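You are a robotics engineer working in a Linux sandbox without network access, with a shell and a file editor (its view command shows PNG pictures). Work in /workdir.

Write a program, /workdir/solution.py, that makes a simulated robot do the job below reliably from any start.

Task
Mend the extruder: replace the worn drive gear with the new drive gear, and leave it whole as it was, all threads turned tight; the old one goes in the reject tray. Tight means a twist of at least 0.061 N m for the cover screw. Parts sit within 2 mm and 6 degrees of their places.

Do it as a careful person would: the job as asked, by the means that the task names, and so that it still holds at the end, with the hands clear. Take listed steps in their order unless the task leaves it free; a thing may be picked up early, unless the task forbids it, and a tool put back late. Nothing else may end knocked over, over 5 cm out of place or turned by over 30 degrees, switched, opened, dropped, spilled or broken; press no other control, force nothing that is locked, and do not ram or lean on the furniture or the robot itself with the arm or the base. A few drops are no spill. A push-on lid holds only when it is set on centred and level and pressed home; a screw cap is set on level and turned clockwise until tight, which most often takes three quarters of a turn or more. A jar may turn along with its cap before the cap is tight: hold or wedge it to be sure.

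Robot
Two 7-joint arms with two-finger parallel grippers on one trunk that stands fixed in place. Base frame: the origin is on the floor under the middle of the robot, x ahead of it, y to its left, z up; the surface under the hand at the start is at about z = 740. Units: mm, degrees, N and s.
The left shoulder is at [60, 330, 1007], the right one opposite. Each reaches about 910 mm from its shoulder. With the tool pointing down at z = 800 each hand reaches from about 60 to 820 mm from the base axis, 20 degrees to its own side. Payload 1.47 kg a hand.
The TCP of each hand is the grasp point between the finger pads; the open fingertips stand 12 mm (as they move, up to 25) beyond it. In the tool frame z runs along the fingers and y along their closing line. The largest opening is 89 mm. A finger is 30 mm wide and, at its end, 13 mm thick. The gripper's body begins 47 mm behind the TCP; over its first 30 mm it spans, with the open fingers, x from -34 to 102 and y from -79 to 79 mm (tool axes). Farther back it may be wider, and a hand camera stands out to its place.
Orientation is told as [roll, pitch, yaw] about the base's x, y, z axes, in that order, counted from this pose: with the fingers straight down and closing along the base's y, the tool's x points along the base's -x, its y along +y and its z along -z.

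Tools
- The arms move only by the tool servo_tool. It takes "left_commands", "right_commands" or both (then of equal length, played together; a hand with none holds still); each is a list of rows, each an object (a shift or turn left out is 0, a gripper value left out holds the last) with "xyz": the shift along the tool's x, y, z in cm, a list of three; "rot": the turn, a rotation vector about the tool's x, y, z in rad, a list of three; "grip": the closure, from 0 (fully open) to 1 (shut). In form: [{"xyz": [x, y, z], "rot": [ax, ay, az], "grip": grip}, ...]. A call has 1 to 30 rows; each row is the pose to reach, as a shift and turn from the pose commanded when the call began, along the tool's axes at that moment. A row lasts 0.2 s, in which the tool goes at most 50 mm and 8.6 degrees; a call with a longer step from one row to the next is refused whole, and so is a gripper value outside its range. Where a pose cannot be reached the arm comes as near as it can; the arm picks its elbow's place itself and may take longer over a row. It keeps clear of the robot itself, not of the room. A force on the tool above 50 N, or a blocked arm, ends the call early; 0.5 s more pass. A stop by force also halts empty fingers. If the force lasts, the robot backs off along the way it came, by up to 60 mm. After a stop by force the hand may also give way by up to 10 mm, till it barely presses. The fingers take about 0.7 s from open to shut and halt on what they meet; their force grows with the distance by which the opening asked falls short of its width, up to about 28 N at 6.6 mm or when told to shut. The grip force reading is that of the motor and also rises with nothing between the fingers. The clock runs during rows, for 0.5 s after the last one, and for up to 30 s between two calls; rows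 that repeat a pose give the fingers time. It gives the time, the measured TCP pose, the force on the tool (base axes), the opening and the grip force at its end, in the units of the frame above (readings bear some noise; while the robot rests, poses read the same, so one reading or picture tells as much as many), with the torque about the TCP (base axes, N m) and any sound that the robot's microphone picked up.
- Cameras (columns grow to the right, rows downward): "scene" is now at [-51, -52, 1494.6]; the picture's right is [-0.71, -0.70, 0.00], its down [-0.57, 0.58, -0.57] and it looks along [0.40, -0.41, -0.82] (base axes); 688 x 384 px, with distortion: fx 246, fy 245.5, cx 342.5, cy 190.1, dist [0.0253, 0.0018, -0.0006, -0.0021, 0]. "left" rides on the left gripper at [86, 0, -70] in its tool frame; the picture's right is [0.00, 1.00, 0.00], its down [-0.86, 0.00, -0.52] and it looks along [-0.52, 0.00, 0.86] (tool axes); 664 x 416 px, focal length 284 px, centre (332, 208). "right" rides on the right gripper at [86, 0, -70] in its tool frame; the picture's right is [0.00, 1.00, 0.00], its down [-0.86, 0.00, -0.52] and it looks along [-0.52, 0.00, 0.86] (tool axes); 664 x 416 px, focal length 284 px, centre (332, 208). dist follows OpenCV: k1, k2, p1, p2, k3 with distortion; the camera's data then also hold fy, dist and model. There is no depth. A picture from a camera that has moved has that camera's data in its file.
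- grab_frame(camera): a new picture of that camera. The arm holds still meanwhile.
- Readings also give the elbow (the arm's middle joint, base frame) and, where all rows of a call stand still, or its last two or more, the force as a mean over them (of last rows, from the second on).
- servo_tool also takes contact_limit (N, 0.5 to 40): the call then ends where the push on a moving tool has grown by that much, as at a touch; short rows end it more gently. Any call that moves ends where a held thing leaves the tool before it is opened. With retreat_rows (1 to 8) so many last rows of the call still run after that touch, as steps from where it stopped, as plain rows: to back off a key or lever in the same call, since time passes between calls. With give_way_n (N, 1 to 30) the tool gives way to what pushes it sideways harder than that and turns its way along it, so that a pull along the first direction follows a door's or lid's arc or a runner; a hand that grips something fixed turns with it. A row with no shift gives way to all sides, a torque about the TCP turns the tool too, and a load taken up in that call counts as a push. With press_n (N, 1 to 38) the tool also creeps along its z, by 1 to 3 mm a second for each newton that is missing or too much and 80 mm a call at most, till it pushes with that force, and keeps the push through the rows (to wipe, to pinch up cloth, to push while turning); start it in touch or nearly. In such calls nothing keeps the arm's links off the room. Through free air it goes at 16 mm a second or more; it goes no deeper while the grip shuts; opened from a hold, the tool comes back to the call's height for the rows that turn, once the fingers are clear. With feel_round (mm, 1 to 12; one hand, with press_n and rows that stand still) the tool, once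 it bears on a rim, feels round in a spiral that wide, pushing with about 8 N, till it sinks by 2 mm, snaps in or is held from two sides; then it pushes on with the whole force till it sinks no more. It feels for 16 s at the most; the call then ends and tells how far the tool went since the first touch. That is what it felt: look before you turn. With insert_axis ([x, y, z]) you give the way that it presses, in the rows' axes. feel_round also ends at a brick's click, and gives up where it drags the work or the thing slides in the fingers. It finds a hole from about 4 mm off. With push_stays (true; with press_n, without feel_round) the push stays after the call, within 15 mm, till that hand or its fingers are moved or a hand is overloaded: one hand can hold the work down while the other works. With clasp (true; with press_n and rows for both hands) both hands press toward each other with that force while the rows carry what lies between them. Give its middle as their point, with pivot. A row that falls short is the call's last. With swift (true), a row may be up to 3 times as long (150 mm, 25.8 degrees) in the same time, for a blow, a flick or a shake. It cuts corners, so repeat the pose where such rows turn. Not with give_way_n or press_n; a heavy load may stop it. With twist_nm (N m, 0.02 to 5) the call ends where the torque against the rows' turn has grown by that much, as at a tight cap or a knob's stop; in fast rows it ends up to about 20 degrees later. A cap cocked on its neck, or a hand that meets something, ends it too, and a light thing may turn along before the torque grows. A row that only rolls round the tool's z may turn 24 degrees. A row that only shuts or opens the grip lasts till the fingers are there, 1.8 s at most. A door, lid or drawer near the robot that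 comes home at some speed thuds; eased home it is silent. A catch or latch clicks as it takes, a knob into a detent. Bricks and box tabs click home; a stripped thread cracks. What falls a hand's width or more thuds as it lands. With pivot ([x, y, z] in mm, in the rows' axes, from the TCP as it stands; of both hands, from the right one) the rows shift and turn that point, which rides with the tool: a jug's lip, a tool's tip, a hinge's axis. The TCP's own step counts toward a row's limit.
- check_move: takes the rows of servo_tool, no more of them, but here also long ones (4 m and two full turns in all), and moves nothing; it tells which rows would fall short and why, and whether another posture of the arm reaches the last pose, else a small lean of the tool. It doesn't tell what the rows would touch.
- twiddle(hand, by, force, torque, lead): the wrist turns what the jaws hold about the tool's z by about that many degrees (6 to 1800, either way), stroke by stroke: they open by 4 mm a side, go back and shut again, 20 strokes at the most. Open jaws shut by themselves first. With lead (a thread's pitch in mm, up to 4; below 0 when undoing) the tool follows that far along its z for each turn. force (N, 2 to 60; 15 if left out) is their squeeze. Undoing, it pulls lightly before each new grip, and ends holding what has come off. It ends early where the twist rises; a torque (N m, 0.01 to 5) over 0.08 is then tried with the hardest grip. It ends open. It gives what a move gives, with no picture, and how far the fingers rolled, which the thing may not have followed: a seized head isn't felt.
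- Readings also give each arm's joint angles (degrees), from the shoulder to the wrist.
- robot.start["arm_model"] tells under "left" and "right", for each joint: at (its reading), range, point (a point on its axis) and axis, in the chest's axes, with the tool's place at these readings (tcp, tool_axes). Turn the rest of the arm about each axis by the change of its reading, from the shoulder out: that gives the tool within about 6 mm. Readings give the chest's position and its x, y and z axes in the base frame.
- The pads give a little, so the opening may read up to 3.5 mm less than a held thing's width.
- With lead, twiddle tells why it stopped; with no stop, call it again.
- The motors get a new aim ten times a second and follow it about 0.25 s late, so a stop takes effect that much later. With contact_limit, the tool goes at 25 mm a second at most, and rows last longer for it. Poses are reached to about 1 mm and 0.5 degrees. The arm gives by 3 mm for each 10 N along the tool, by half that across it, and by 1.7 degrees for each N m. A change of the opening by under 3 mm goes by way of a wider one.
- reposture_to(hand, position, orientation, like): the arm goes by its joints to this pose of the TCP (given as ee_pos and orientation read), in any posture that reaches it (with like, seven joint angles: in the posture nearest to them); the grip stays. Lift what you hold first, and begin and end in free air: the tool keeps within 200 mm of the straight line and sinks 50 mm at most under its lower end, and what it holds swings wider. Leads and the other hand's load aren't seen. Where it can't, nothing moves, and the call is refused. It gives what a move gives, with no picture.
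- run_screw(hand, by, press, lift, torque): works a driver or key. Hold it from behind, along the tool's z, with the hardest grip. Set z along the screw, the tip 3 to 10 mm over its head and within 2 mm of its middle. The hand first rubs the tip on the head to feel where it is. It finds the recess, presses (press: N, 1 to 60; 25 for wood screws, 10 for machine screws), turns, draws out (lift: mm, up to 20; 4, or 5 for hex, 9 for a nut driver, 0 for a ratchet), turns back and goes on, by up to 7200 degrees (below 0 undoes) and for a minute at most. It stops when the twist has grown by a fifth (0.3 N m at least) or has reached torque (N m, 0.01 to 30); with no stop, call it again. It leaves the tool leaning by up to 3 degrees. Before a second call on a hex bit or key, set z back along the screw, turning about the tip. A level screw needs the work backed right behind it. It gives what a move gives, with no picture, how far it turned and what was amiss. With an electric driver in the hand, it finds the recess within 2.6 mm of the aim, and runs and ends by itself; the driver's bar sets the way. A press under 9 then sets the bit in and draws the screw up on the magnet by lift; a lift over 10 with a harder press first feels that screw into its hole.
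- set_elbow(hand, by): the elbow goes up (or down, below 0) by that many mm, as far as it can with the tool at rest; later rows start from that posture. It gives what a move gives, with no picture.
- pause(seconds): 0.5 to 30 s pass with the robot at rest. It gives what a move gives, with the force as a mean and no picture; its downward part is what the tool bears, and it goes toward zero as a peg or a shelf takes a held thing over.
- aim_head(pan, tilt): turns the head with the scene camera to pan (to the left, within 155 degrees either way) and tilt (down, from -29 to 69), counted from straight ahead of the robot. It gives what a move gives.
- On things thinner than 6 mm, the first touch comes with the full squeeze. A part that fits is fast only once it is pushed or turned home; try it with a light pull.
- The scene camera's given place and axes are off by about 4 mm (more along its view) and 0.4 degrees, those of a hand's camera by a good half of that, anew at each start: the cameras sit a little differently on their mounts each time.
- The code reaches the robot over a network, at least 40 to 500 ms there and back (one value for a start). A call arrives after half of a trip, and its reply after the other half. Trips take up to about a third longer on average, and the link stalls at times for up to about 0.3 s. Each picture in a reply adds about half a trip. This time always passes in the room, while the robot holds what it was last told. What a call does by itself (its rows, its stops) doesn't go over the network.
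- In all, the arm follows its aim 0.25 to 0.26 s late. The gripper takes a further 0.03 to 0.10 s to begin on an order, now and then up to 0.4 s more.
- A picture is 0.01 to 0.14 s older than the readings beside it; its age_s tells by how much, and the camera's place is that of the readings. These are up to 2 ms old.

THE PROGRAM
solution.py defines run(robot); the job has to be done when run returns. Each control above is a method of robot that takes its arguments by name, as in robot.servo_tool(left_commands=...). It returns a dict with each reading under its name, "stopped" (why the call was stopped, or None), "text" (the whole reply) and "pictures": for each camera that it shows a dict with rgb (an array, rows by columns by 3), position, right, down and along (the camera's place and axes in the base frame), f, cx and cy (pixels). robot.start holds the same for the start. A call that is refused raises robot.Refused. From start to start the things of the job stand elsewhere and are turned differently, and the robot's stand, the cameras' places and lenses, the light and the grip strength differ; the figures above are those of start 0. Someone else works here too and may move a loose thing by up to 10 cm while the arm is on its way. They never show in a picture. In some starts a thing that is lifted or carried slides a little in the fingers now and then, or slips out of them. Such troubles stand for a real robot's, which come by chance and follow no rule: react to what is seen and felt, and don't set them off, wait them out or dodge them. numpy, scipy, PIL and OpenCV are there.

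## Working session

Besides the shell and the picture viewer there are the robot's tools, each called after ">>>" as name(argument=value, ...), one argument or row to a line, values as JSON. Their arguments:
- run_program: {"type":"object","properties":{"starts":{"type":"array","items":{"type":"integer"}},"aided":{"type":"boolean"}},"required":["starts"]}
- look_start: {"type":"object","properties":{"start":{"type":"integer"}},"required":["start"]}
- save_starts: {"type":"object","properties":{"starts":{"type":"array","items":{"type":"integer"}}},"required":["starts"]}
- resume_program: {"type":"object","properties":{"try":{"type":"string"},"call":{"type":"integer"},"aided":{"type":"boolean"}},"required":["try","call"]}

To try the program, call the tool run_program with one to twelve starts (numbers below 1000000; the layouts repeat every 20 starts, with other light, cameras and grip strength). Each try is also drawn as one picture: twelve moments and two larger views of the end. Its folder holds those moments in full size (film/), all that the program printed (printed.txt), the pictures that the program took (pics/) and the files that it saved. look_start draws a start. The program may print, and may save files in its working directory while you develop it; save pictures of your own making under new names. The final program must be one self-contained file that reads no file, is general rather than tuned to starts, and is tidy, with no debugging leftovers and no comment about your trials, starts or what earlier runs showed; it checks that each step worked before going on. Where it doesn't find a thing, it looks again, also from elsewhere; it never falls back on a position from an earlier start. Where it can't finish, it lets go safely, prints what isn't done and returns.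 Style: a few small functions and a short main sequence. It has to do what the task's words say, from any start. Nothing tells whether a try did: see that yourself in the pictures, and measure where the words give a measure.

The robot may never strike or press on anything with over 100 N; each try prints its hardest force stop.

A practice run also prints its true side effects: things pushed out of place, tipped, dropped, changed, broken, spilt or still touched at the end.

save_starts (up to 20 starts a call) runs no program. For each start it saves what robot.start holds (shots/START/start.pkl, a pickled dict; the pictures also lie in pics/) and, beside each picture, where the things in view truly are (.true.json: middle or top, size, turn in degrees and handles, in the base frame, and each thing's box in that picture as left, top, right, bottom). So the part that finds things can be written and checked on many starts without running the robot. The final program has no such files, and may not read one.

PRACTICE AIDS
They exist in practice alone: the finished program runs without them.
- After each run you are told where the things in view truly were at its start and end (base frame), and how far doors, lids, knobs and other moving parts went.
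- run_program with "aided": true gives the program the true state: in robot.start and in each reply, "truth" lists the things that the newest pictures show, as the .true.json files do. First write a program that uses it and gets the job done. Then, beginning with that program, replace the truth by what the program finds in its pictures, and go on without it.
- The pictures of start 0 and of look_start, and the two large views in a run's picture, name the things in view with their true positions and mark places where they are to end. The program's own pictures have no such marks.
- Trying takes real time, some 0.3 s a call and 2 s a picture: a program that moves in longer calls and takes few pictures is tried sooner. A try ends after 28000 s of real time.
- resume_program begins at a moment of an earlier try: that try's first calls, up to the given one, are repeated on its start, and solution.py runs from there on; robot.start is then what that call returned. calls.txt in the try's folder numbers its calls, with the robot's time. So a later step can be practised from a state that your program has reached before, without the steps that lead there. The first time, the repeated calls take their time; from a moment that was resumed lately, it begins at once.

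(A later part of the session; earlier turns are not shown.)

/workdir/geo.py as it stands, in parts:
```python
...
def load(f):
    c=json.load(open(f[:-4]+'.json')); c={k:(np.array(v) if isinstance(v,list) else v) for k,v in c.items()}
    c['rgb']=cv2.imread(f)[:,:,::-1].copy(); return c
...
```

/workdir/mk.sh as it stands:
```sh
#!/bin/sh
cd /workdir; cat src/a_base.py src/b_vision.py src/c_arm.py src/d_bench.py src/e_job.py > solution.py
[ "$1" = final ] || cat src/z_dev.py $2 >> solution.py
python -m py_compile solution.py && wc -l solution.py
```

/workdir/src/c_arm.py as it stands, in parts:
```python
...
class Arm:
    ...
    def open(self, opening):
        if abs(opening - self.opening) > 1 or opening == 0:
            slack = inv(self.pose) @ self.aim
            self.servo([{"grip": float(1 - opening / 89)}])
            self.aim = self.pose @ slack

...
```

>>> run_program(
  starts=[112,113,114,115,116,117,118,119,120,121,122,123],
)

```text
start 112: the program ran to its end; ended at 1003 s after 241 calls; force stops 0; side effects: none; picture: runs/050_start112/film.png
truly, at the start (base frame, mm): extruder middle [468.0, 54.0, 786.0], turned -97.0 degrees; extruder cover middle [469.0, 53.0, 824.0], turned -97.0 degrees; new drive gear middle [522.0, 368.0, 755.0], turned 154.0 degrees; cover screw middle [489.0, 51.0, 823.0], turned -97.0 degrees; reject top [586.0, -72.0, 752.0], turned -91.0 degrees; hex screwdriver middle [446.0, -59.0, 809.0], turned -91.0 degrees; reject tray middle [586.0, -72.0, 759.0], turned -91.0 degrees; extruder kit board middle [510.0, 130.0, 770.0], turned -91.0 degrees
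truly, at the end (base frame, mm): extruder middle [470.0, 54.0, 786.0], turned -96.0 degrees; extruder cover middle [472.0, 54.0, 824.0], turned -96.0 degrees; cover screw middle [491.0, 52.0, 823.0], turned 44.0 degrees; worn drive gear middle [586.0, -73.0, 759.0], turned -96.0 degrees; reject top [586.0, -72.0, 752.0], turned -91.0 degrees; hex screwdriver middle [445.0, -59.0, 809.0], turned -91.0 degrees; extruder kit board middle [510.0, 130.0, 770.0], turned -91.0 degrees; reject tray middle [586.0, -72.0, 759.0], turned -91.0 degrees; extruder leaflet middle [826.0, 109.0, 873.0], turned -82.0 degrees

start 113: the program ran to its end; ended at 698 s after 219 calls; force stops 0; side effects: none; picture: runs/050_start113/film.png
truly, at the start (base frame, mm): extruder middle [519.0, 207.0, 786.0], turned -101.0 degrees; extruder cover middle [521.0, 207.0, 824.0], turned -101.0 degrees; new drive gear middle [382.0, 348.0, 755.0], turned -143.0 degrees; cover screw middle [540.0, 203.0, 823.0], turned -101.0 degrees; reject top [569.0, -68.0, 752.0], turned -92.0 degrees; hex screwdriver middle [429.0, -54.0, 809.0], turned -92.0 degrees; reject tray middle [569.0, -68.0, 759.0], turned -92.0 degrees; extruder kit board middle [494.0, 134.0, 770.0], turned -92.0 degrees; extruder leaflet middle [799.0, -23.0, 873.0], turned -93.0 degrees
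truly, at the end (base frame, mm): extruder middle [521.0, 206.0, 786.0], turned -102.0 degrees; extruder cover middle [523.0, 206.0, 824.0], turned -102.0 degrees; cover screw middle [542.0, 202.0, 823.0], turned 24.0 degrees; worn drive gear middle [569.0, -69.0, 759.0], turned -88.0 degrees; reject top [569.0, -68.0, 752.0], turned -92.0 degrees; extruder kit board middle [494.0, 134.0, 770.0], turned -92.0 degrees; hex screwdriver middle [429.0, -54.0, 809.0], turned -92.0 degrees; reject tray middle [569.0, -68.0, 759.0], turned -92.0 degrees; extruder leaflet middle [799.0, -23.0, 873.0], turned -93.0 degrees

start 114: the program ran to its end; ended at 674 s after 203 calls; force stops 0; side effects: none; picture: runs/050_start114/film.png
truly, at the start (base frame, mm): extruder middle [428.0, -61.0, 786.0], turned -78.0 degrees; extruder cover middle [430.0, -61.0, 824.0], turned -78.0 degrees; new drive gear middle [326.0, 115.0, 755.0], turned 67.0 degrees; cover screw middle [449.0, -57.0, 823.0], turned -78.0 degrees; reject top [269.0, -127.0, 752.0], turned 24.0 degrees; hex screwdriver middle [329.0, -299.0, 809.0], turned -89.0 degrees; extruder kit board middle [385.0, -108.0, 770.0], turned -89.0 degrees; reject tray middle [269.0, -127.0, 759.0], turned 24.0 degrees; extruder leaflet middle [733.0, -169.0, 873.0], turned -84.0 degrees
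truly, at the end (base frame, mm): extruder middle [430.0, -61.0, 786.0], turned -79.0 degrees; extruder cover middle [431.0, -61.0, 824.0], turned -79.0 degrees; new drive gear middle [430.0, -61.0, 812.0], turned 156.0 degrees; cover screw middle [450.0, -57.0, 823.0], turned -104.0 degrees; worn drive gear middle [268.0, -127.0, 759.0], turned -123.0 degrees; reject top [269.0, -127.0, 752.0], turned 24.0 degrees; extruder kit board middle [385.0, -108.0, 770.0], turned -89.0 degrees; reject tray middle [269.0, -127.0, 759.0], turned 24.0 degrees; hex screwdriver middle [329.0, -299.0, 809.0], turned -89.0 degrees; extruder leaflet middle [733.0, -169.0, 873.0], turned -84.0 degrees

start 115: the program ran to its end; ended at 881 s after 262 calls; force stops 0; side effects: none; picture: runs/050_start115/film.png
truly, at the start (base frame, mm): extruder middle [467.0, 70.0, 786.0], turned -65.0 degrees; extruder cover middle [468.0, 70.0, 824.0], turned -65.0 degrees; new drive gear middle [462.0, -67.0, 755.0], turned 133.0 degrees; cover screw middle [486.0, 79.0, 823.0], turned -65.0 degrees; reject top [380.0, -77.0, 752.0], turned -125.0 degrees; hex screwdriver middle [382.0, -212.0, 809.0], turned -89.0 degrees; reject tray middle [380.0, -77.0, 759.0], turned -125.0 degrees; extruder kit board middle [438.0, -21.0, 770.0], turned -89.0 degrees; extruder leaflet middle [777.0, -48.0, 873.0], turned -98.0 degrees
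truly, at the end (base frame, mm): extruder middle [468.0, 70.0, 786.0], turned -65.0 degrees; extruder cover middle [469.0, 70.0, 824.0], turned -65.0 degrees; new drive gear middle [468.0, 70.0, 812.0], turned -138.0 degrees; cover screw middle [487.0, 79.0, 823.0], turned 10.0 degrees; worn drive gear middle [383.0, -78.0, 759.0], turned -110.0 degrees; reject top [381.0, -77.0, 752.0], turned -125.0 degrees; extruder kit board middle [438.0, -21.0, 770.0], turned -89.0 degrees; reject tray middle [381.0, -77.0, 759.0], turned -125.0 degrees; hex screwdriver middle [382.0, -212.0, 809.0], turned -89.0 degrees; extruder leaflet middle [777.0, -48.0, 873.0], turned -98.0 degrees

start 116: the program ran to its end; ended at 681 s after 192 calls; force stops 0; side effects: none; picture: runs/050_start116/film.png
truly, at the start (base frame, mm): extruder middle [548.0, -15.0, 786.0], turned -139.0 degrees; extruder cover middle [549.0, -16.0, 824.0], turned -139.0 degrees; new drive gear middle [409.0, 66.0, 755.0], turned -66.0 degrees; cover screw middle [562.0, -31.0, 823.0], turned -139.0 degrees; reject top [442.0, -199.0, 752.0], turned -83.0 degrees; hex screwdriver middle [430.0, -291.0, 809.0], turned -92.0 degrees; reject tray middle [442.0, -199.0, 759.0], turned -83.0 degrees; extruder kit board middle [497.0, -103.0, 770.0], turned -92.0 degrees
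truly, at the end (base frame, mm): extruder middle [549.0, -17.0, 786.0], turned -140.0 degrees; extruder cover middle [549.0, -18.0, 824.0], turned -140.0 degrees; new drive gear middle [549.0, -17.0, 812.0], turned -66.0 degrees; cover screw middle [562.0, -33.0, 823.0], turned 11.0 degrees; worn drive gear middle [442.0, -199.0, 759.0], turned -140.0 degrees; reject top [442.0, -199.0, 752.0], turned -83.0 degrees; extruder kit board middle [497.0, -103.0, 770.0], turned -92.0 degrees; reject tray middle [442.0, -199.0, 759.0], turned -83.0 degrees; extruder leaflet middle [834.0, -144.0, 873.0], turned -85.0 degrees; hex screwdriver middle [430.0, -291.0, 809.0], turned -92.0 degrees

start 117: the program ran to its end; ended at 733 s after 226 calls; force stops 0; side effects: none; picture: runs/050_start117/film.png
truly, at the start (base frame, mm): extruder middle [466.0, 106.0, 786.0], turned -76.0 degrees; extruder cover middle [467.0, 107.0, 824.0], turned -76.0 degrees; new drive gear middle [446.0, 259.0, 755.0], turned -109.0 degrees; cover screw middle [486.0, 112.0, 823.0], turned -76.0 degrees; reject top [401.0, -42.0, 752.0], turned 78.0 degrees; hex screwdriver middle [372.0, -158.0, 809.0], turned -91.0 degrees; reject tray middle [401.0, -42.0, 759.0], turned 78.0 degrees; extruder kit board middle [434.0, 31.0, 770.0], turned -91.0 degrees; extruder leaflet middle [757.0, -165.0, 873.0], turned -85.0 degrees
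truly, at the end (base frame, mm): extruder middle [467.0, 107.0, 786.0], turned -76.0 degrees; extruder cover middle [469.0, 107.0, 824.0], turned -76.0 degrees; new drive gear middle [467.0, 107.0, 812.0], turned -115.0 degrees; cover screw middle [488.0, 112.0, 823.0], turned -70.0 degrees; worn drive gear middle [401.0, -42.0, 759.0], turned -76.0 degrees; reject top [402.0, -42.0, 752.0], turned 78.0 degrees; extruder kit board middle [434.0, 31.0, 770.0], turned -91.0 degrees; reject tray middle [402.0, -42.0, 759.0], turned 78.0 degrees; hex screwdriver middle [372.0, -159.0, 809.0], turned -91.0 degrees; extruder leaflet middle [757.0, -165.0, 873.0], turned -85.0 degrees

start 118: the program ran to its end; ended at 687 s after 215 calls; force stops 0; side effects: none; picture: runs/050_start118/film.png
truly, at the start (base frame, mm): extruder middle [435.0, 61.0, 786.0], turned -84.0 degrees; extruder cover middle [437.0, 61.0, 824.0], turned -84.0 degrees; new drive gear middle [414.0, 166.0, 755.0], turned -91.0 degrees; cover screw middle [456.0, 64.0, 823.0], turned -84.0 degrees; reject top [539.0, -144.0, 752.0], turned -87.0 degrees; hex screwdriver middle [398.0, -141.0, 809.0], turned -87.0 degrees; reject tray middle [539.0, -144.0, 759.0], turned -87.0 degrees; extruder kit board middle [448.0, 52.0, 770.0], turned -87.0 degrees; extruder leaflet middle [758.0, 138.0, 873.0], turned -94.0 degrees
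truly, at the end (base frame, mm): extruder middle [436.0, 62.0, 786.0], turned -84.0 degrees; extruder cover middle [438.0, 61.0, 824.0], turned -84.0 degrees; cover screw middle [457.0, 64.0, 823.0], turned -58.0 degrees; worn drive gear middle [540.0, -145.0, 759.0], turned -85.0 degrees; reject top [538.0, -144.0, 752.0], turned -87.0 degrees; extruder kit board middle [448.0, 52.0, 770.0], turned -87.0 degrees; hex screwdriver middle [398.0, -141.0, 809.0], turned -87.0 degrees; reject tray middle [538.0, -144.0, 759.0], turned -87.0 degrees; extruder leaflet middle [758.0, 138.0, 873.0], turned -94.0 degrees

start 119: the program ran to its end; ended at 727 s after 207 calls; force stops 0; side effects: none; picture: runs/050_start119/film.png
truly, at the start (base frame, mm): extruder middle [508.0, 144.0, 786.0], turned -129.0 degrees; extruder cover middle [509.0, 143.0, 824.0], turned -129.0 degrees; new drive gear middle [344.0, 225.0, 755.0], turned -176.0 degrees; cover screw middle [524.0, 131.0, 823.0], turned -129.0 degrees; reject top [346.0, 93.0, 752.0], turned 141.0 degrees; hex screwdriver middle [378.0, -123.0, 809.0], turned -92.0 degrees; extruder kit board middle [446.0, 64.0, 770.0], turned -92.0 degrees; reject tray middle [346.0, 93.0, 759.0], turned 141.0 degrees
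truly, at the end (base frame, mm): extruder middle [508.0, 142.0, 786.0], turned -130.0 degrees; extruder cover middle [509.0, 141.0, 824.0], turned -130.0 degrees; cover screw middle [524.0, 128.0, 823.0], turned -32.0 degrees; worn drive gear middle [348.0, 92.0, 759.0], turned -129.0 degrees; reject top [346.0, 93.0, 752.0], turned 141.0 degrees; extruder kit board middle [446.0, 64.0, 770.0], turned -92.0 degrees; reject tray middle [346.0, 93.0, 759.0], turned 141.0 degrees; extruder leaflet middle [769.0, 126.0, 873.0], turned -101.0 degrees; hex screwdriver middle [378.0, -124.0, 809.0], turned -92.0 degrees

start 120: the program ran to its end; ended at 691 s after 212 calls; force stops 0; side effects: none; picture: runs/050_start120/film.png
truly, at the start (base frame, mm): extruder middle [323.0, -150.0, 786.0], turned -37.0 degrees; extruder cover middle [324.0, -148.0, 824.0], turned -37.0 degrees; new drive gear middle [447.0, -142.0, 755.0], turned -79.0 degrees; cover screw middle [335.0, -133.0, 823.0], turned -37.0 degrees; reject top [464.0, -318.0, 752.0], turned -91.0 degrees; hex screwdriver middle [324.0, -306.0, 809.0], turned -91.0 degrees; extruder kit board middle [388.0, -117.0, 770.0], turned -91.0 degrees; reject tray middle [464.0, -318.0, 759.0], turned -91.0 degrees; extruder leaflet middle [713.0, -151.0, 873.0], turned -99.0 degrees
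truly, at the end (base frame, mm): extruder middle [323.0, -148.0, 786.0], turned -36.0 degrees; extruder cover middle [324.0, -147.0, 824.0], turned -36.0 degrees; cover screw middle [336.0, -131.0, 823.0], turned 118.0 degrees; worn drive gear middle [464.0, -319.0, 759.0], turned 9.0 degrees; reject top [464.0, -318.0, 752.0], turned -91.0 degrees; extruder kit board middle [388.0, -117.0, 770.0], turned -91.0 degrees; hex screwdriver middle [324.0, -306.0, 809.0], turned -91.0 degrees; reject tray middle [464.0, -318.0, 759.0], turned -91.0 degrees; extruder leaflet middle [713.0, -151.0, 873.0], turned -99.0 degrees

start 121: the program ran to its end; ended at 712 s after 207 calls; force stops 0; side effects: none; picture: runs/050_start121/film.png
truly, at the start (base frame, mm): extruder middle [448.0, 126.0, 786.0], turned -104.0 degrees; extruder cover middle [449.0, 125.0, 824.0], turned -104.0 degrees; new drive gear middle [371.0, 27.0, 755.0], turned 11.0 degrees; cover screw middle [468.0, 120.0, 823.0], turned -104.0 degrees; reject top [511.0, -108.0, 752.0], turned -90.0 degrees; hex screwdriver middle [372.0, -98.0, 809.0], turned -90.0 degrees; extruder kit board middle [433.0, 92.0, 770.0], turned -90.0 degrees; reject tray middle [511.0, -108.0, 759.0], turned -90.0 degrees; extruder leaflet middle [742.0, 79.0, 873.0], turned -86.0 degrees
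truly, at the end (base frame, mm): extruder middle [449.0, 126.0, 786.0], turned -104.0 degrees; extruder cover middle [451.0, 126.0, 824.0], turned -104.0 degrees; cover screw middle [470.0, 121.0, 823.0], turned -11.0 degrees; worn drive gear middle [511.0, -108.0, 759.0], turned -105.0 degrees; reject top [511.0, -108.0, 752.0], turned -90.0 degrees; extruder kit board middle [432.0, 92.0, 770.0], turned -90.0 degrees; hex screwdriver middle [372.0, -98.0, 809.0], turned -90.0 degrees; reject tray middle [511.0, -108.0, 759.0], turned -90.0 degrees; extruder leaflet middle [742.0, 79.0, 873.0], turned -86.0 degrees

start 122: the program ran to its end; ended at 715 s after 208 calls; force stops 0; side effects: none; picture: runs/050_start122/film.png
truly, at the start (base frame, mm): extruder middle [437.0, 26.0, 786.0], turned -64.0 degrees; extruder cover middle [439.0, 26.0, 824.0], turned -64.0 degrees; new drive gear middle [253.0, 117.0, 755.0], turned 148.0 degrees; cover screw middle [456.0, 35.0, 823.0], turned -64.0 degrees; reject top [465.0, -171.0, 752.0], turned -91.0 degrees; hex screwdriver middle [325.0, -159.0, 809.0], turned -91.0 degrees; reject tray middle [465.0, -171.0, 759.0], turned -91.0 degrees; extruder kit board middle [387.0, 30.0, 770.0], turned -91.0 degrees; extruder leaflet middle [679.0, 24.0, 873.0], turned -90.0 degrees
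truly, at the end (base frame, mm): extruder middle [438.0, 27.0, 786.0], turned -63.0 degrees; extruder cover middle [439.0, 28.0, 824.0], turned -63.0 degrees; cover screw middle [457.0, 37.0, 823.0], turned -32.0 degrees; worn drive gear middle [463.0, -171.0, 759.0], turned -64.0 degrees; reject top [465.0, -171.0, 752.0], turned -91.0 degrees; extruder kit board middle [387.0, 30.0, 770.0], turned -91.0 degrees; extruder leaflet middle [679.0, 24.0, 873.0], turned -90.0 degrees; hex screwdriver middle [325.0, -159.0, 809.0], turned -91.0 degrees; reject tray middle [465.0, -171.0, 759.0], turned -91.0 degrees

start 123: the program ran to its end; ended at 661 s after 209 calls; force stops 0; side effects: none; picture: runs/050_start123/film.png
truly, at the start (base frame, mm): extruder middle [468.0, -54.0, 786.0], turned -106.0 degrees; extruder cover middle [469.0, -54.0, 824.0], turned -106.0 degrees; new drive gear middle [340.0, -147.0, 755.0], turned 67.0 degrees; cover screw middle [488.0, -60.0, 823.0], turned -106.0 degrees; reject top [507.0, -294.0, 752.0], turned -90.0 degrees; hex screwdriver middle [367.0, -285.0, 809.0], turned -90.0 degrees; reject tray middle [507.0, -294.0, 759.0], turned -90.0 degrees; extruder kit board middle [427.0, -95.0, 770.0], turned -90.0 degrees; extruder leaflet middle [737.0, -24.0, 873.0], turned -97.0 degrees
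truly, at the end (base frame, mm): extruder middle [469.0, -54.0, 786.0], turned -106.0 degrees; extruder cover middle [470.0, -54.0, 824.0], turned -106.0 degrees; new drive gear middle [469.0, -54.0, 812.0], turned 67.0 degrees; cover screw middle [489.0, -60.0, 823.0], turned 34.0 degrees; worn drive gear middle [510.0, -293.0, 759.0], turned -106.0 degrees; reject top [507.0, -294.0, 752.0], turned -90.0 degrees; extruder kit board middle [427.0, -94.0, 770.0], turned -90.0 degrees; extruder leaflet middle [737.0, -24.0, 873.0], turned -97.0 degrees; hex screwdriver middle [367.0, -285.0, 809.0], turned -90.0 degrees; reject tray middle [507.0, -294.0, 759.0], turned -90.0 degrees
```

```bash
cd /workdir; for s in $(seq 112 123); do d=runs/050_start$s; echo "$s printed:[$(cat $d/printed.txt | head -c 200)] pics $(ls $d/pics/*.png | wc -l) tw: $(grep twiddle $d/calls.txt | awk '{printf "%s@%d ", $1, $2}')"; done
python - <<'EOF'
import cv2, glob, json, numpy as np
ends = {112:(470,54),113:(521,206),114:(430,-61),115:(468,70),116:(549,-17),117:(467,107),118:(436,62),119:(508,142),120:(323,-148),121:(449,126),122:(438,27),123:(469,-54)}
tiles=[]
for s,(x,y) in ends.items():
    fs=sorted(glob.glob(f'runs/050_start{s}/pics/*.png'))
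    row=[]
    for f in (fs[-4], fs[-1]):
        im=cv2.imread(f); c=json.load(open(f[:-4]+'.json'))
        c=c.get('camera',c)
        p=np.array([x,y,812.])-c['position']; z=p@c['along']
        u,v=c['cx']+c['f']*(p@c['right'])/z, c['cy']+c['f']*(p@c['down'])/z
        r=c['f']*45/z
        t=cv2.warpAffine(im,np.array([[100/r,0,100-u*100/r],[0,100/r,100-v*100/r]]),(200,200),flags=cv2.INTER_CUBIC)
        cv2.putText(t,f"{s} {f.split('/')[-1][:3]}",(3,14),0,0.5,(0,255,0),1); row.append(t)
    tiles.append(np.hstack(row))
cv2.imwrite('o.png',np.vstack([np.hstack(tiles[i:i+3]) for i in range(0,12,3)]))
EOF
```

```text
112 printed:[] pics 32 tw: 38@136 39@206 40@248 200@576 207@652 214@725 215@749 216@774 217@798 218@823 238@928 239@999 
113 printed:[] pics 30 tw: 35@138 36@206 37@236 203@589 210@665 217@695 
114 printed:[] pics 28 tw: 37@139 38@207 39@236 187@561 194@638 201@670 
115 printed:[] pics 39 tw: 37@154 38@216 39@261 246@765 253@844 260@877 
116 printed:[] pics 28 tw: 36@130 37@201 38@243 176@527 183@602 190@678 
117 printed:[] pics 34 tw: 36@151 37@222 38@238 210@620 217@697 224@729 
118 printed:[] pics 32 tw: 37@144 38@213 39@246 199@577 206@652 213@684 
119 printed:[] pics 32 tw: 36@139 37@209 38@237 190@558 197@635 204@712 205@723 
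120 printed:[] pics 32 tw: 34@126 35@196 36@237 196@585 203@666 210@688 
121 printed:[] pics 32 tw: 37@130 38@200 39@242 191@567 198@648 205@709 
122 printed:[] pics 32 tw: 35@138 36@206 37@235 192@604 199@688 206@711 
123 printed:[] pics 32 tw: 36@127 37@196 38@238 193@554 200@630 207@658 
```

View /workdir/o.png

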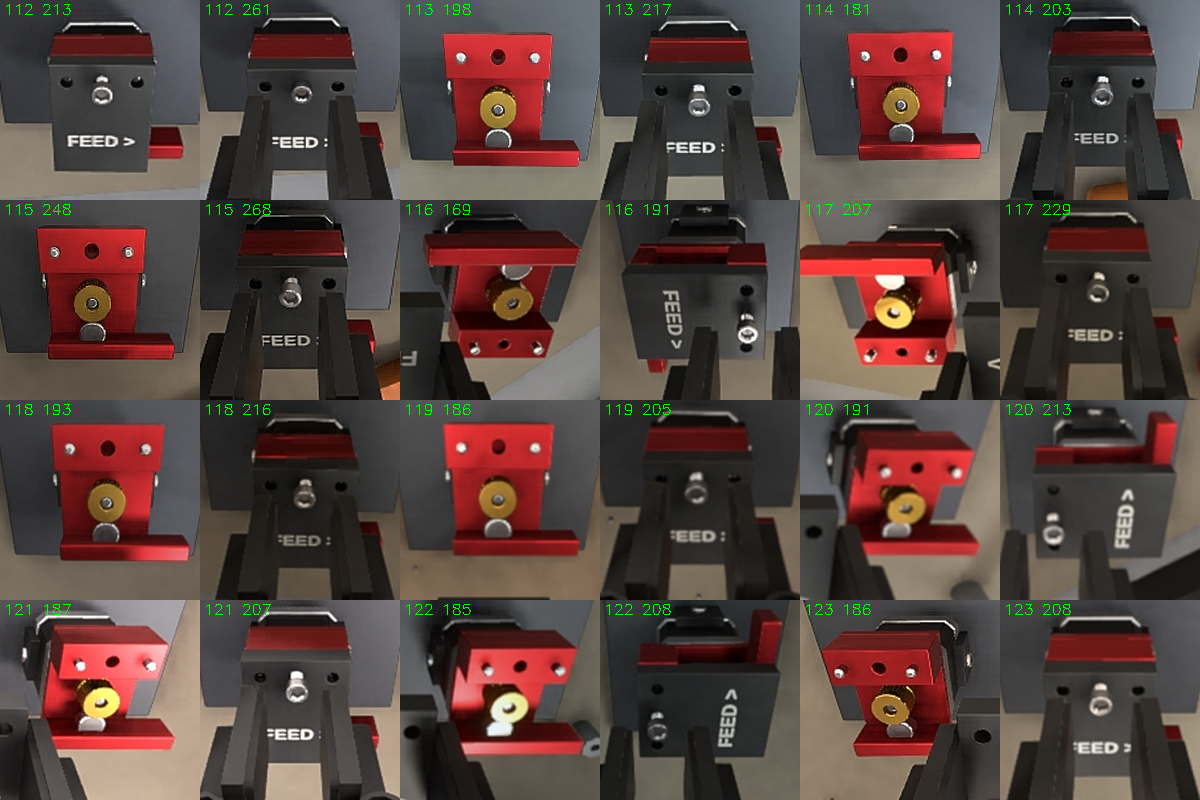

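```bash
cd /workdir; python - <<'EOF'
import cv2, glob, numpy as np
def tile(f):
    t=cv2.resize(cv2.imread(f),(332,208),interpolation=cv2.INTER_AREA); cv2.putText(t,f.split('_start')[1][:3]+" "+f.split('/')[-1][:-4],(3,14),0,0.5,(0,255,0),1); return t
a=sorted(glob.glob('runs/050_start115/pics/*.png'))[13:36]; b=sorted(glob.glob('runs/050_start112/pics/*.png'))
ts=[tile(f) for f in a+[b[-6]]]
cv2.imwrite('o.png',np.vstack([np.hstack(ts[i:i+4]) for i in range(0,24,4)]))
EOF
cp solution.py old/final_b.py; ./mk.sh dev exp4.py
```

```text
1667 solution.py
```

View /workdir/o.png

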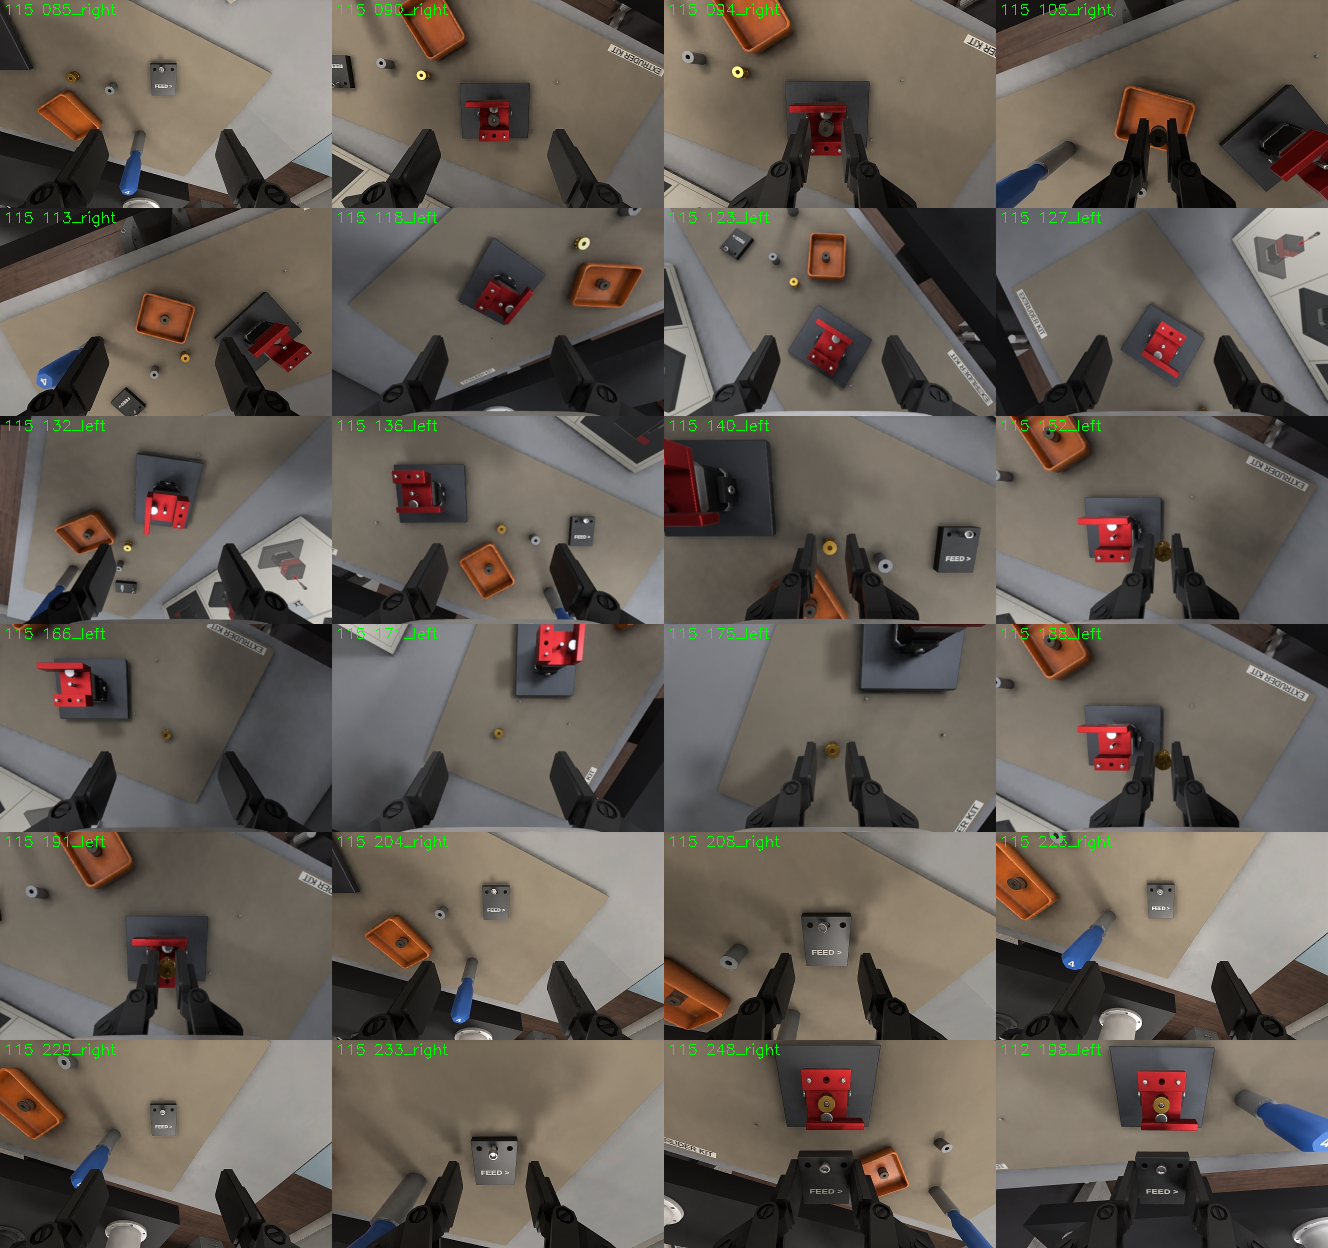

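```bash
cd /workdir; sed 's/^STEPS = \[STEPS\[0\].*/STEPS = STEPS + [(gauge, "gauge")]/' exp4.py > exp5.py; grep -n "^STEPS" exp5.py; ./mk.sh dev exp5.py
```

```text
28:STEPS = STEPS + [(gauge, "gauge")]
1667 solution.py
```

>>> run_program(
  starts=[112,115,119,116,117,110],
  aided=true,
)

```text
start 112: the program ran to its end; ended at 867 s after 276 calls; force stops 0; side effects: ex key is still touched; picture: runs/051_start112/film.png
truly, at the start (base frame, mm): extruder middle [468.0, 54.0, 786.0], turned -97.0 degrees; extruder cover middle [469.0, 53.0, 824.0], turned -97.0 degrees; new drive gear middle [522.0, 368.0, 755.0], turned 154.0 degrees; cover screw middle [489.0, 51.0, 823.0], turned -97.0 degrees; reject top [586.0, -72.0, 752.0], turned -91.0 degrees; hex screwdriver middle [446.0, -59.0, 809.0], turned -91.0 degrees; reject tray middle [586.0, -72.0, 759.0], turned -91.0 degrees; extruder kit board middle [510.0, 130.0, 770.0], turned -91.0 degrees
truly, at the end (base frame, mm): extruder middle [469.0, 54.0, 786.0], turned -97.0 degrees; extruder cover middle [470.0, 53.0, 824.0], turned -97.0 degrees; cover screw middle [489.0, 51.0, 823.0], turned 60.0 degrees; worn drive gear middle [587.0, -73.0, 759.0], turned -97.0 degrees; reject top [586.0, -72.0, 752.0], turned -91.0 degrees; hex screwdriver middle [489.0, 52.0, 890.0], turned 20.0 degrees; extruder kit board middle [510.0, 130.0, 770.0], turned -91.0 degrees; reject tray middle [586.0, -72.0, 759.0], turned -91.0 degrees; extruder leaflet middle [826.0, 109.0, 873.0], turned -82.0 degrees
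snags 2

start 115: the program ran to its end; ended at 922 s after 293 calls; force stops 0; side effects: ex key is still touched; picture: runs/051_start115/film.png
truly, at the start (base frame, mm): extruder middle [467.0, 70.0, 786.0], turned -65.0 degrees; extruder cover middle [468.0, 70.0, 824.0], turned -65.0 degrees; new drive gear middle [462.0, -67.0, 755.0], turned 133.0 degrees; cover screw middle [486.0, 79.0, 823.0], turned -65.0 degrees; reject top [380.0, -77.0, 752.0], turned -125.0 degrees; hex screwdriver middle [382.0, -212.0, 809.0], turned -89.0 degrees; reject tray middle [380.0, -77.0, 759.0], turned -125.0 degrees; extruder kit board middle [438.0, -21.0, 770.0], turned -89.0 degrees; extruder leaflet middle [777.0, -48.0, 873.0], turned -98.0 degrees
truly, at the end (base frame, mm): extruder middle [468.0, 71.0, 786.0], turned -65.0 degrees; extruder cover middle [469.0, 71.0, 824.0], turned -63.0 degrees; new drive gear middle [468.0, 71.0, 812.0], turned -47.0 degrees; cover screw middle [487.0, 80.0, 823.0], turned -56.0 degrees; worn drive gear middle [383.0, -78.0, 759.0], turned -109.0 degrees; reject top [381.0, -77.0, 752.0], turned -125.0 degrees; hex screwdriver middle [488.0, 80.0, 890.0], turned 24.0 degrees; extruder kit board middle [438.0, -21.0, 770.0], turned -89.0 degrees; reject tray middle [381.0, -77.0, 759.0], turned -125.0 degrees; extruder leaflet middle [777.0, -48.0, 873.0], turned -98.0 degrees
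snags 1

start 119: the program ran to its end; ended at 907 s after 336 calls; force stops 0; side effects: ex key is still touched; picture: runs/051_start119/film.png
truly, at the start (base frame, mm): extruder middle [508.0, 144.0, 786.0], turned -129.0 degrees; extruder cover middle [509.0, 143.0, 824.0], turned -129.0 degrees; new drive gear middle [344.0, 225.0, 755.0], turned -176.0 degrees; cover screw middle [524.0, 131.0, 823.0], turned -129.0 degrees; reject top [346.0, 93.0, 752.0], turned 141.0 degrees; hex screwdriver middle [378.0, -123.0, 809.0], turned -92.0 degrees; extruder kit board middle [446.0, 64.0, 770.0], turned -92.0 degrees; reject tray middle [346.0, 93.0, 759.0], turned 141.0 degrees
truly, at the end (base frame, mm): extruder middle [509.0, 141.0, 786.0], turned -131.0 degrees; extruder cover middle [509.0, 140.0, 824.0], turned -131.0 degrees; cover screw middle [525.0, 127.0, 823.0], turned -15.0 degrees; worn drive gear middle [346.0, 92.0, 759.0], turned -129.0 degrees; reject top [346.0, 93.0, 752.0], turned 141.0 degrees; hex screwdriver middle [524.0, 127.0, 890.0], turned 4.0 degrees; extruder kit board middle [446.0, 64.0, 770.0], turned -92.0 degrees; reject tray middle [346.0, 93.0, 759.0], turned 141.0 degrees; extruder leaflet middle [769.0, 126.0, 873.0], turned -101.0 degrees
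snags 1

start 116: the program ran to its end; ended at 925 s after 375 calls; force stops 0; side effects: ex key is still touched; picture: runs/051_start116/film.png
truly, at the start (base frame, mm): extruder middle [548.0, -15.0, 786.0], turned -139.0 degrees; extruder cover middle [549.0, -16.0, 824.0], turned -139.0 degrees; new drive gear middle [409.0, 66.0, 755.0], turned -66.0 degrees; cover screw middle [562.0, -31.0, 823.0], turned -139.0 degrees; reject top [442.0, -199.0, 752.0], turned -83.0 degrees; hex screwdriver middle [430.0, -291.0, 809.0], turned -92.0 degrees; reject tray middle [442.0, -199.0, 759.0], turned -83.0 degrees; extruder kit board middle [497.0, -103.0, 770.0], turned -92.0 degrees
truly, at the end (base frame, mm): extruder middle [548.0, -15.0, 786.0], turned -139.0 degrees; extruder cover middle [550.0, -16.0, 824.0], turned -139.0 degrees; new drive gear middle [548.0, -15.0, 812.0], turned -65.0 degrees; cover screw middle [562.0, -31.0, 823.0], turned -21.0 degrees; worn drive gear middle [443.0, -198.0, 759.0], turned -132.0 degrees; reject top [444.0, -198.0, 752.0], turned -82.0 degrees; hex screwdriver middle [562.0, -33.0, 892.0], turned 24.0 degrees; extruder kit board middle [496.0, -103.0, 770.0], turned -92.0 degrees; reject tray middle [444.0, -198.0, 759.0], turned -82.0 degrees; extruder leaflet middle [834.0, -144.0, 873.0], turned -85.0 degrees
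snags 2

start 117: the program ran to its end; ended at 895 s after 285 calls; force stops 0; side effects: ex key is still touched; picture: runs/051_start117/film.png
truly, at the start (base frame, mm): extruder middle [466.0, 106.0, 786.0], turned -76.0 degrees; extruder cover middle [467.0, 107.0, 824.0], turned -76.0 degrees; new drive gear middle [446.0, 259.0, 755.0], turned -109.0 degrees; cover screw middle [486.0, 112.0, 823.0], turned -76.0 degrees; reject top [401.0, -42.0, 752.0], turned 78.0 degrees; hex screwdriver middle [372.0, -158.0, 809.0], turned -91.0 degrees; reject tray middle [401.0, -42.0, 759.0], turned 78.0 degrees; extruder kit board middle [434.0, 31.0, 770.0], turned -91.0 degrees; extruder leaflet middle [757.0, -165.0, 873.0], turned -85.0 degrees
truly, at the end (base frame, mm): extruder middle [467.0, 107.0, 786.0], turned -76.0 degrees; extruder cover middle [469.0, 108.0, 824.0], turned -76.0 degrees; new drive gear middle [467.0, 107.0, 812.0], turned 135.0 degrees; cover screw middle [488.0, 113.0, 823.0], turned -84.0 degrees; worn drive gear middle [402.0, -41.0, 759.0], turned -76.0 degrees; reject top [401.0, -42.0, 752.0], turned 78.0 degrees; hex screwdriver middle [488.0, 112.0, 890.0], turned -3.0 degrees; extruder kit board middle [434.0, 31.0, 770.0], turned -91.0 degrees; reject tray middle [401.0, -42.0, 759.0], turned 78.0 degrees; extruder leaflet middle [757.0, -165.0, 873.0], turned -85.0 degrees

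start 110: the program ran to its end; ended at 1203 s after 509 calls; force stops 0; side effects: ex key is still touched; picture: runs/051_start110/film.png
truly, at the start (base frame, mm): extruder middle [490.0, 153.0, 786.0], turned -94.0 degrees; extruder cover middle [491.0, 153.0, 824.0], turned -94.0 degrees; new drive gear middle [503.0, 63.0, 755.0], turned 82.0 degrees; cover screw middle [511.0, 151.0, 823.0], turned -94.0 degrees; reject top [540.0, -89.0, 752.0], turned -90.0 degrees; hex screwdriver middle [400.0, -80.0, 809.0], turned -90.0 degrees; reject tray middle [540.0, -89.0, 759.0], turned -90.0 degrees; extruder kit board middle [458.0, 110.0, 770.0], turned -90.0 degrees; extruder leaflet middle [765.0, 23.0, 873.0], turned -84.0 degrees
truly, at the end (base frame, mm): extruder middle [492.0, 153.0, 786.0], turned -94.0 degrees; extruder cover middle [493.0, 153.0, 824.0], turned -94.0 degrees; cover screw middle [512.0, 152.0, 823.0], turned -95.0 degrees; worn drive gear middle [539.0, -90.0, 759.0], turned -4.0 degrees; reject top [540.0, -89.0, 752.0], turned -90.0 degrees; hex screwdriver middle [512.0, 151.0, 891.0], turned -8.0 degrees; extruder kit board middle [459.0, 110.0, 770.0], turned -90.0 degrees; extruder leaflet middle [765.0, 23.0, 873.0], turned -84.0 degrees; reject tray middle [540.0, -89.0, 759.0], turned -90.0 degrees
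snags 5
```

```bash
cd /workdir; cp old/final_b.py solution.py; for s in 112 115 119 116 117 110; do echo "--- $s"; grep -B1 SNAG runs/051_start$s/log.txt | sed 's/rolled None //; s/heard None //; s/   */ /g' | cut -c1-210; sed -n '/===== tighten/,$p' runs/051_start$s/log.txt | grep -E "twiddle|standing|SNAG|TRUTH|grip force|run_screw [a-zN]" | sed -E "s/ +> twiddle \{'by': 1800\} (left|right) \[[^,]*, [^,]*, ([0-9.]*)\] F \[[^]]*\] w [0-9.]* rolled ([0-9]*)\.0 heard ([A-Za-z]*) el -?[0-9]*/ TW z\2 r\3 \4/; s/TRUTH (.*) T\[[^]]*\](-?[0-9]+)\.0\/[0-9]+ T\[[^]]*\](-?[0-9]+)\.0\/[0-9]+ T.*/\1 s\2/; s/^[0-9]+s #[0-9]+ //; s/the twist at the wrist rose to the torque asked for/TQ/; s/screw_standing -> /st /; s/ None//; s/roll /r/; s/ \([0-9.]*\)//" | tr '\n' ';' | cut -c1-1300; echo; done
```

```text
--- 112
412s #141 feel -> 0.00 [468.8 199.2 772.8 -6.4 0. ] [469.7 199.5 773.1 -6.5 0.1] (2.1)
417s #143 SNAG the cover is not between the fingers
--
473s #165 > servo_tool {} left [463.8, 188.5, 778.7] F [-0.2, -0.9, 1.2] w 47.30 el 297 stopped in row 1 (left hand): the held thing left the tool; the commanded pose is now the measured one
473s #165 SNAG the cover is not between the fingers
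st 4.70;TW z857.7 r1080 ;st 2.40;TW z855.2 r1090 ;st -0.10;TW z856.2 r697 TQ;done s61;grip force 21.10;over s61;run_screw the twist has grown 0.0;in s61;r2 Mz 0.022 s61;r4 Mz 0.149 s60;

--- 115
466s #146 ===== refit_cover
466s #146 SNAG no arm has a clear way there
st 4.80;TW z858.1 r1070 ;st 2.50;TW z856.1 r1080 ;st 0.30;TW z855.2 r41 TQ;done s-50;grip force 27.80;over s-50;run_screw the twist has grown 0.0;in s-54;r2 Mz 0.026 s-54;r4 Mz 0.116 s-54;r6 Mz 0.131 s-56;

--- 119
705s #216 > twiddle {'by': 1800} left [523.4, 128.5, 858.4] F [0.5, 1.2, 0.0] w 0.40 rolled 0.0 el 307 the jaws are shut, and hold nothing
705s #216 SNAG the screw has not come tight
st 4.70;TW z856.5 r1260 ;st 2.00;TW z855.2 r894 TQ;st 0.00;TW z858.4 r0 the grip shut on nothing;TW z858.4 r0 the jaws are shut, and hold nothing;TW z858.4 r0 the jaws are shut, and hold nothing;TW z858.4 r0 the jaws are shut, and hold nothing;TW z858.4 r0 the jaws are shut, and hold nothing;SNAG the screw has not come tight;st 0.00;TW z856.1 r333 TQ;done s-15;grip force 21.50;over s-15;run_screw the twist has grown 0.0;in s-15;r2 Mz 0.004 s-15;r4 Mz -0.009 s-15;r6 Mz -0.001 s-15;r8 Mz -0.009 s-15;r10 Mz -0.010 s-15;r12 Mz -0.006 s-15;r14 Mz 0.001 s-15;r16 Mz 0.150 s-15;

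--- 116
320s #86 > servo_tool {} right [511.4, -63.7, 882.6] F [0.7, -0.2, -0.4] w 0.10 heard thud el -223 
320s #86 SNAG the worn gear is not between the fingers
321s #87 > servo_tool {} right [512.1, -63.0, 884.7] F [0.2, 0.7, 2.2] w 0.10 el -220 stopped in row 1 (right hand): the held thing left the tool; the commanded pose is now the measured one
321s #87 SNAG the right arm was stopped: stopped in row 1 (right hand): the held thing left the tool; the commanded pose is now the measured one
st 4.90;TW z857.9 r1100 ;st 2.30;TW z855.6 r1080 ;st 0.20;TW z855.7 r62 TQ;done s-21;grip force 27.80;over s-21;run_screw the twist has grown 0.0;in s-21;r2 Mz -0.005 s-21;r4 Mz 0.013 s-21;r6 Mz 0.007 s-21;r8 Mz -0.006 s-21;r10 Mz 0.018 s-21;r12 Mz -0.005 s-21;r14 Mz -0.005 s-21;r16 Mz 0.010 s-21;r18 Mz 0.007 s-21;r20 Mz 0.010 s-21;r22 Mz 0.006 s-21;r24 Mz 0.006 s-21;r26 Mz 0.002 s-21;r28 Mz -0.009 s-21;

--- 117
st 4.70;TW z857.6 r1230 ;st 2.20;TW z855.1 r919 TQ;st 0.00;TW z855.2 r205 TQ;done s-82;grip force 27.90;over s-82;run_screw the twist has grown 0.0;in s-82;r2 Mz 0.000 s-82;r4 Mz 0.045 s-82;r6 Mz 0.158 s-84;

--- 110
189s #37 > twiddle {'by': -1800} left [511.2, 151.4, 861.7] F [-0.3, -0.2, 0.2] w 14.20 rolled -544.0 el 257 it turns too hard, or the strokes slip, at about 0.04 N m
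189s #37 SNAG the screw has not come loose: it turns too hard, or the strokes slip, at about 0.04 N m
--
401s #135 > servo_tool {} left [476.5, 91.0, 881.8] F [-0.5, -0.4, -0.3] w 0.10 heard thud el 307 stopped in row 6 (left hand): the held thing left the tool; the commanded pose is now the measured one
401s #135 SNAG the left arm was stopped: stopped in row 6 (left hand): the held thing left the tool; the commanded pose is now the measured one
--
451s #157 retrieve_gear new gear -> None (64.9)
451s #157 SNAG no arm has a clear way there
--
580s #219 pick_up new gear -> None [ -0. -10.5 32.6 90. 45. ] 0.20 (10.3)
585s #222 SNAG the new gear is not between the fingers
586s #223 > servo_tool {} left [455.2, 220.3, 843.1] F [0.0, -0.8, 0.4] w 0.00 el 365 stopped in row 1 (left hand): the held thing left the tool; the commanded pose is now the measured one
586s #223 SNAG the left arm was stopped: stopped in row 1 (left hand): the held thing left the tool; the commanded pose is now the measured one
st 4.70;TW z857.4 r1070 ;st 2.70;TW z855.6 r1097 ;st 0.20;TW z855.2 r601 ;TW z855.4 r62 TQ;done s-95;grip force 21.00;over s-95;run_screw the twist has grown 0.0;in s-95;r2 Mz 0.006 s-95;r4 Mz -0.004 s-95;r6 Mz -0.007 s-95;r8 Mz 0.007 s-95;r10 Mz 0.002 s-95;r12 Mz -0.005 s-95;r14 Mz -0.005 s-95;r16 Mz -0.004 s-95;r18 Mz 0.008 s-95;r20 Mz -0.010 s-95;r22 Mz -0.001 s-95;r24 Mz 0.006 s-95;r26 Mz 0.011 s-95;r28 Mz 0.018 s-95;
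```

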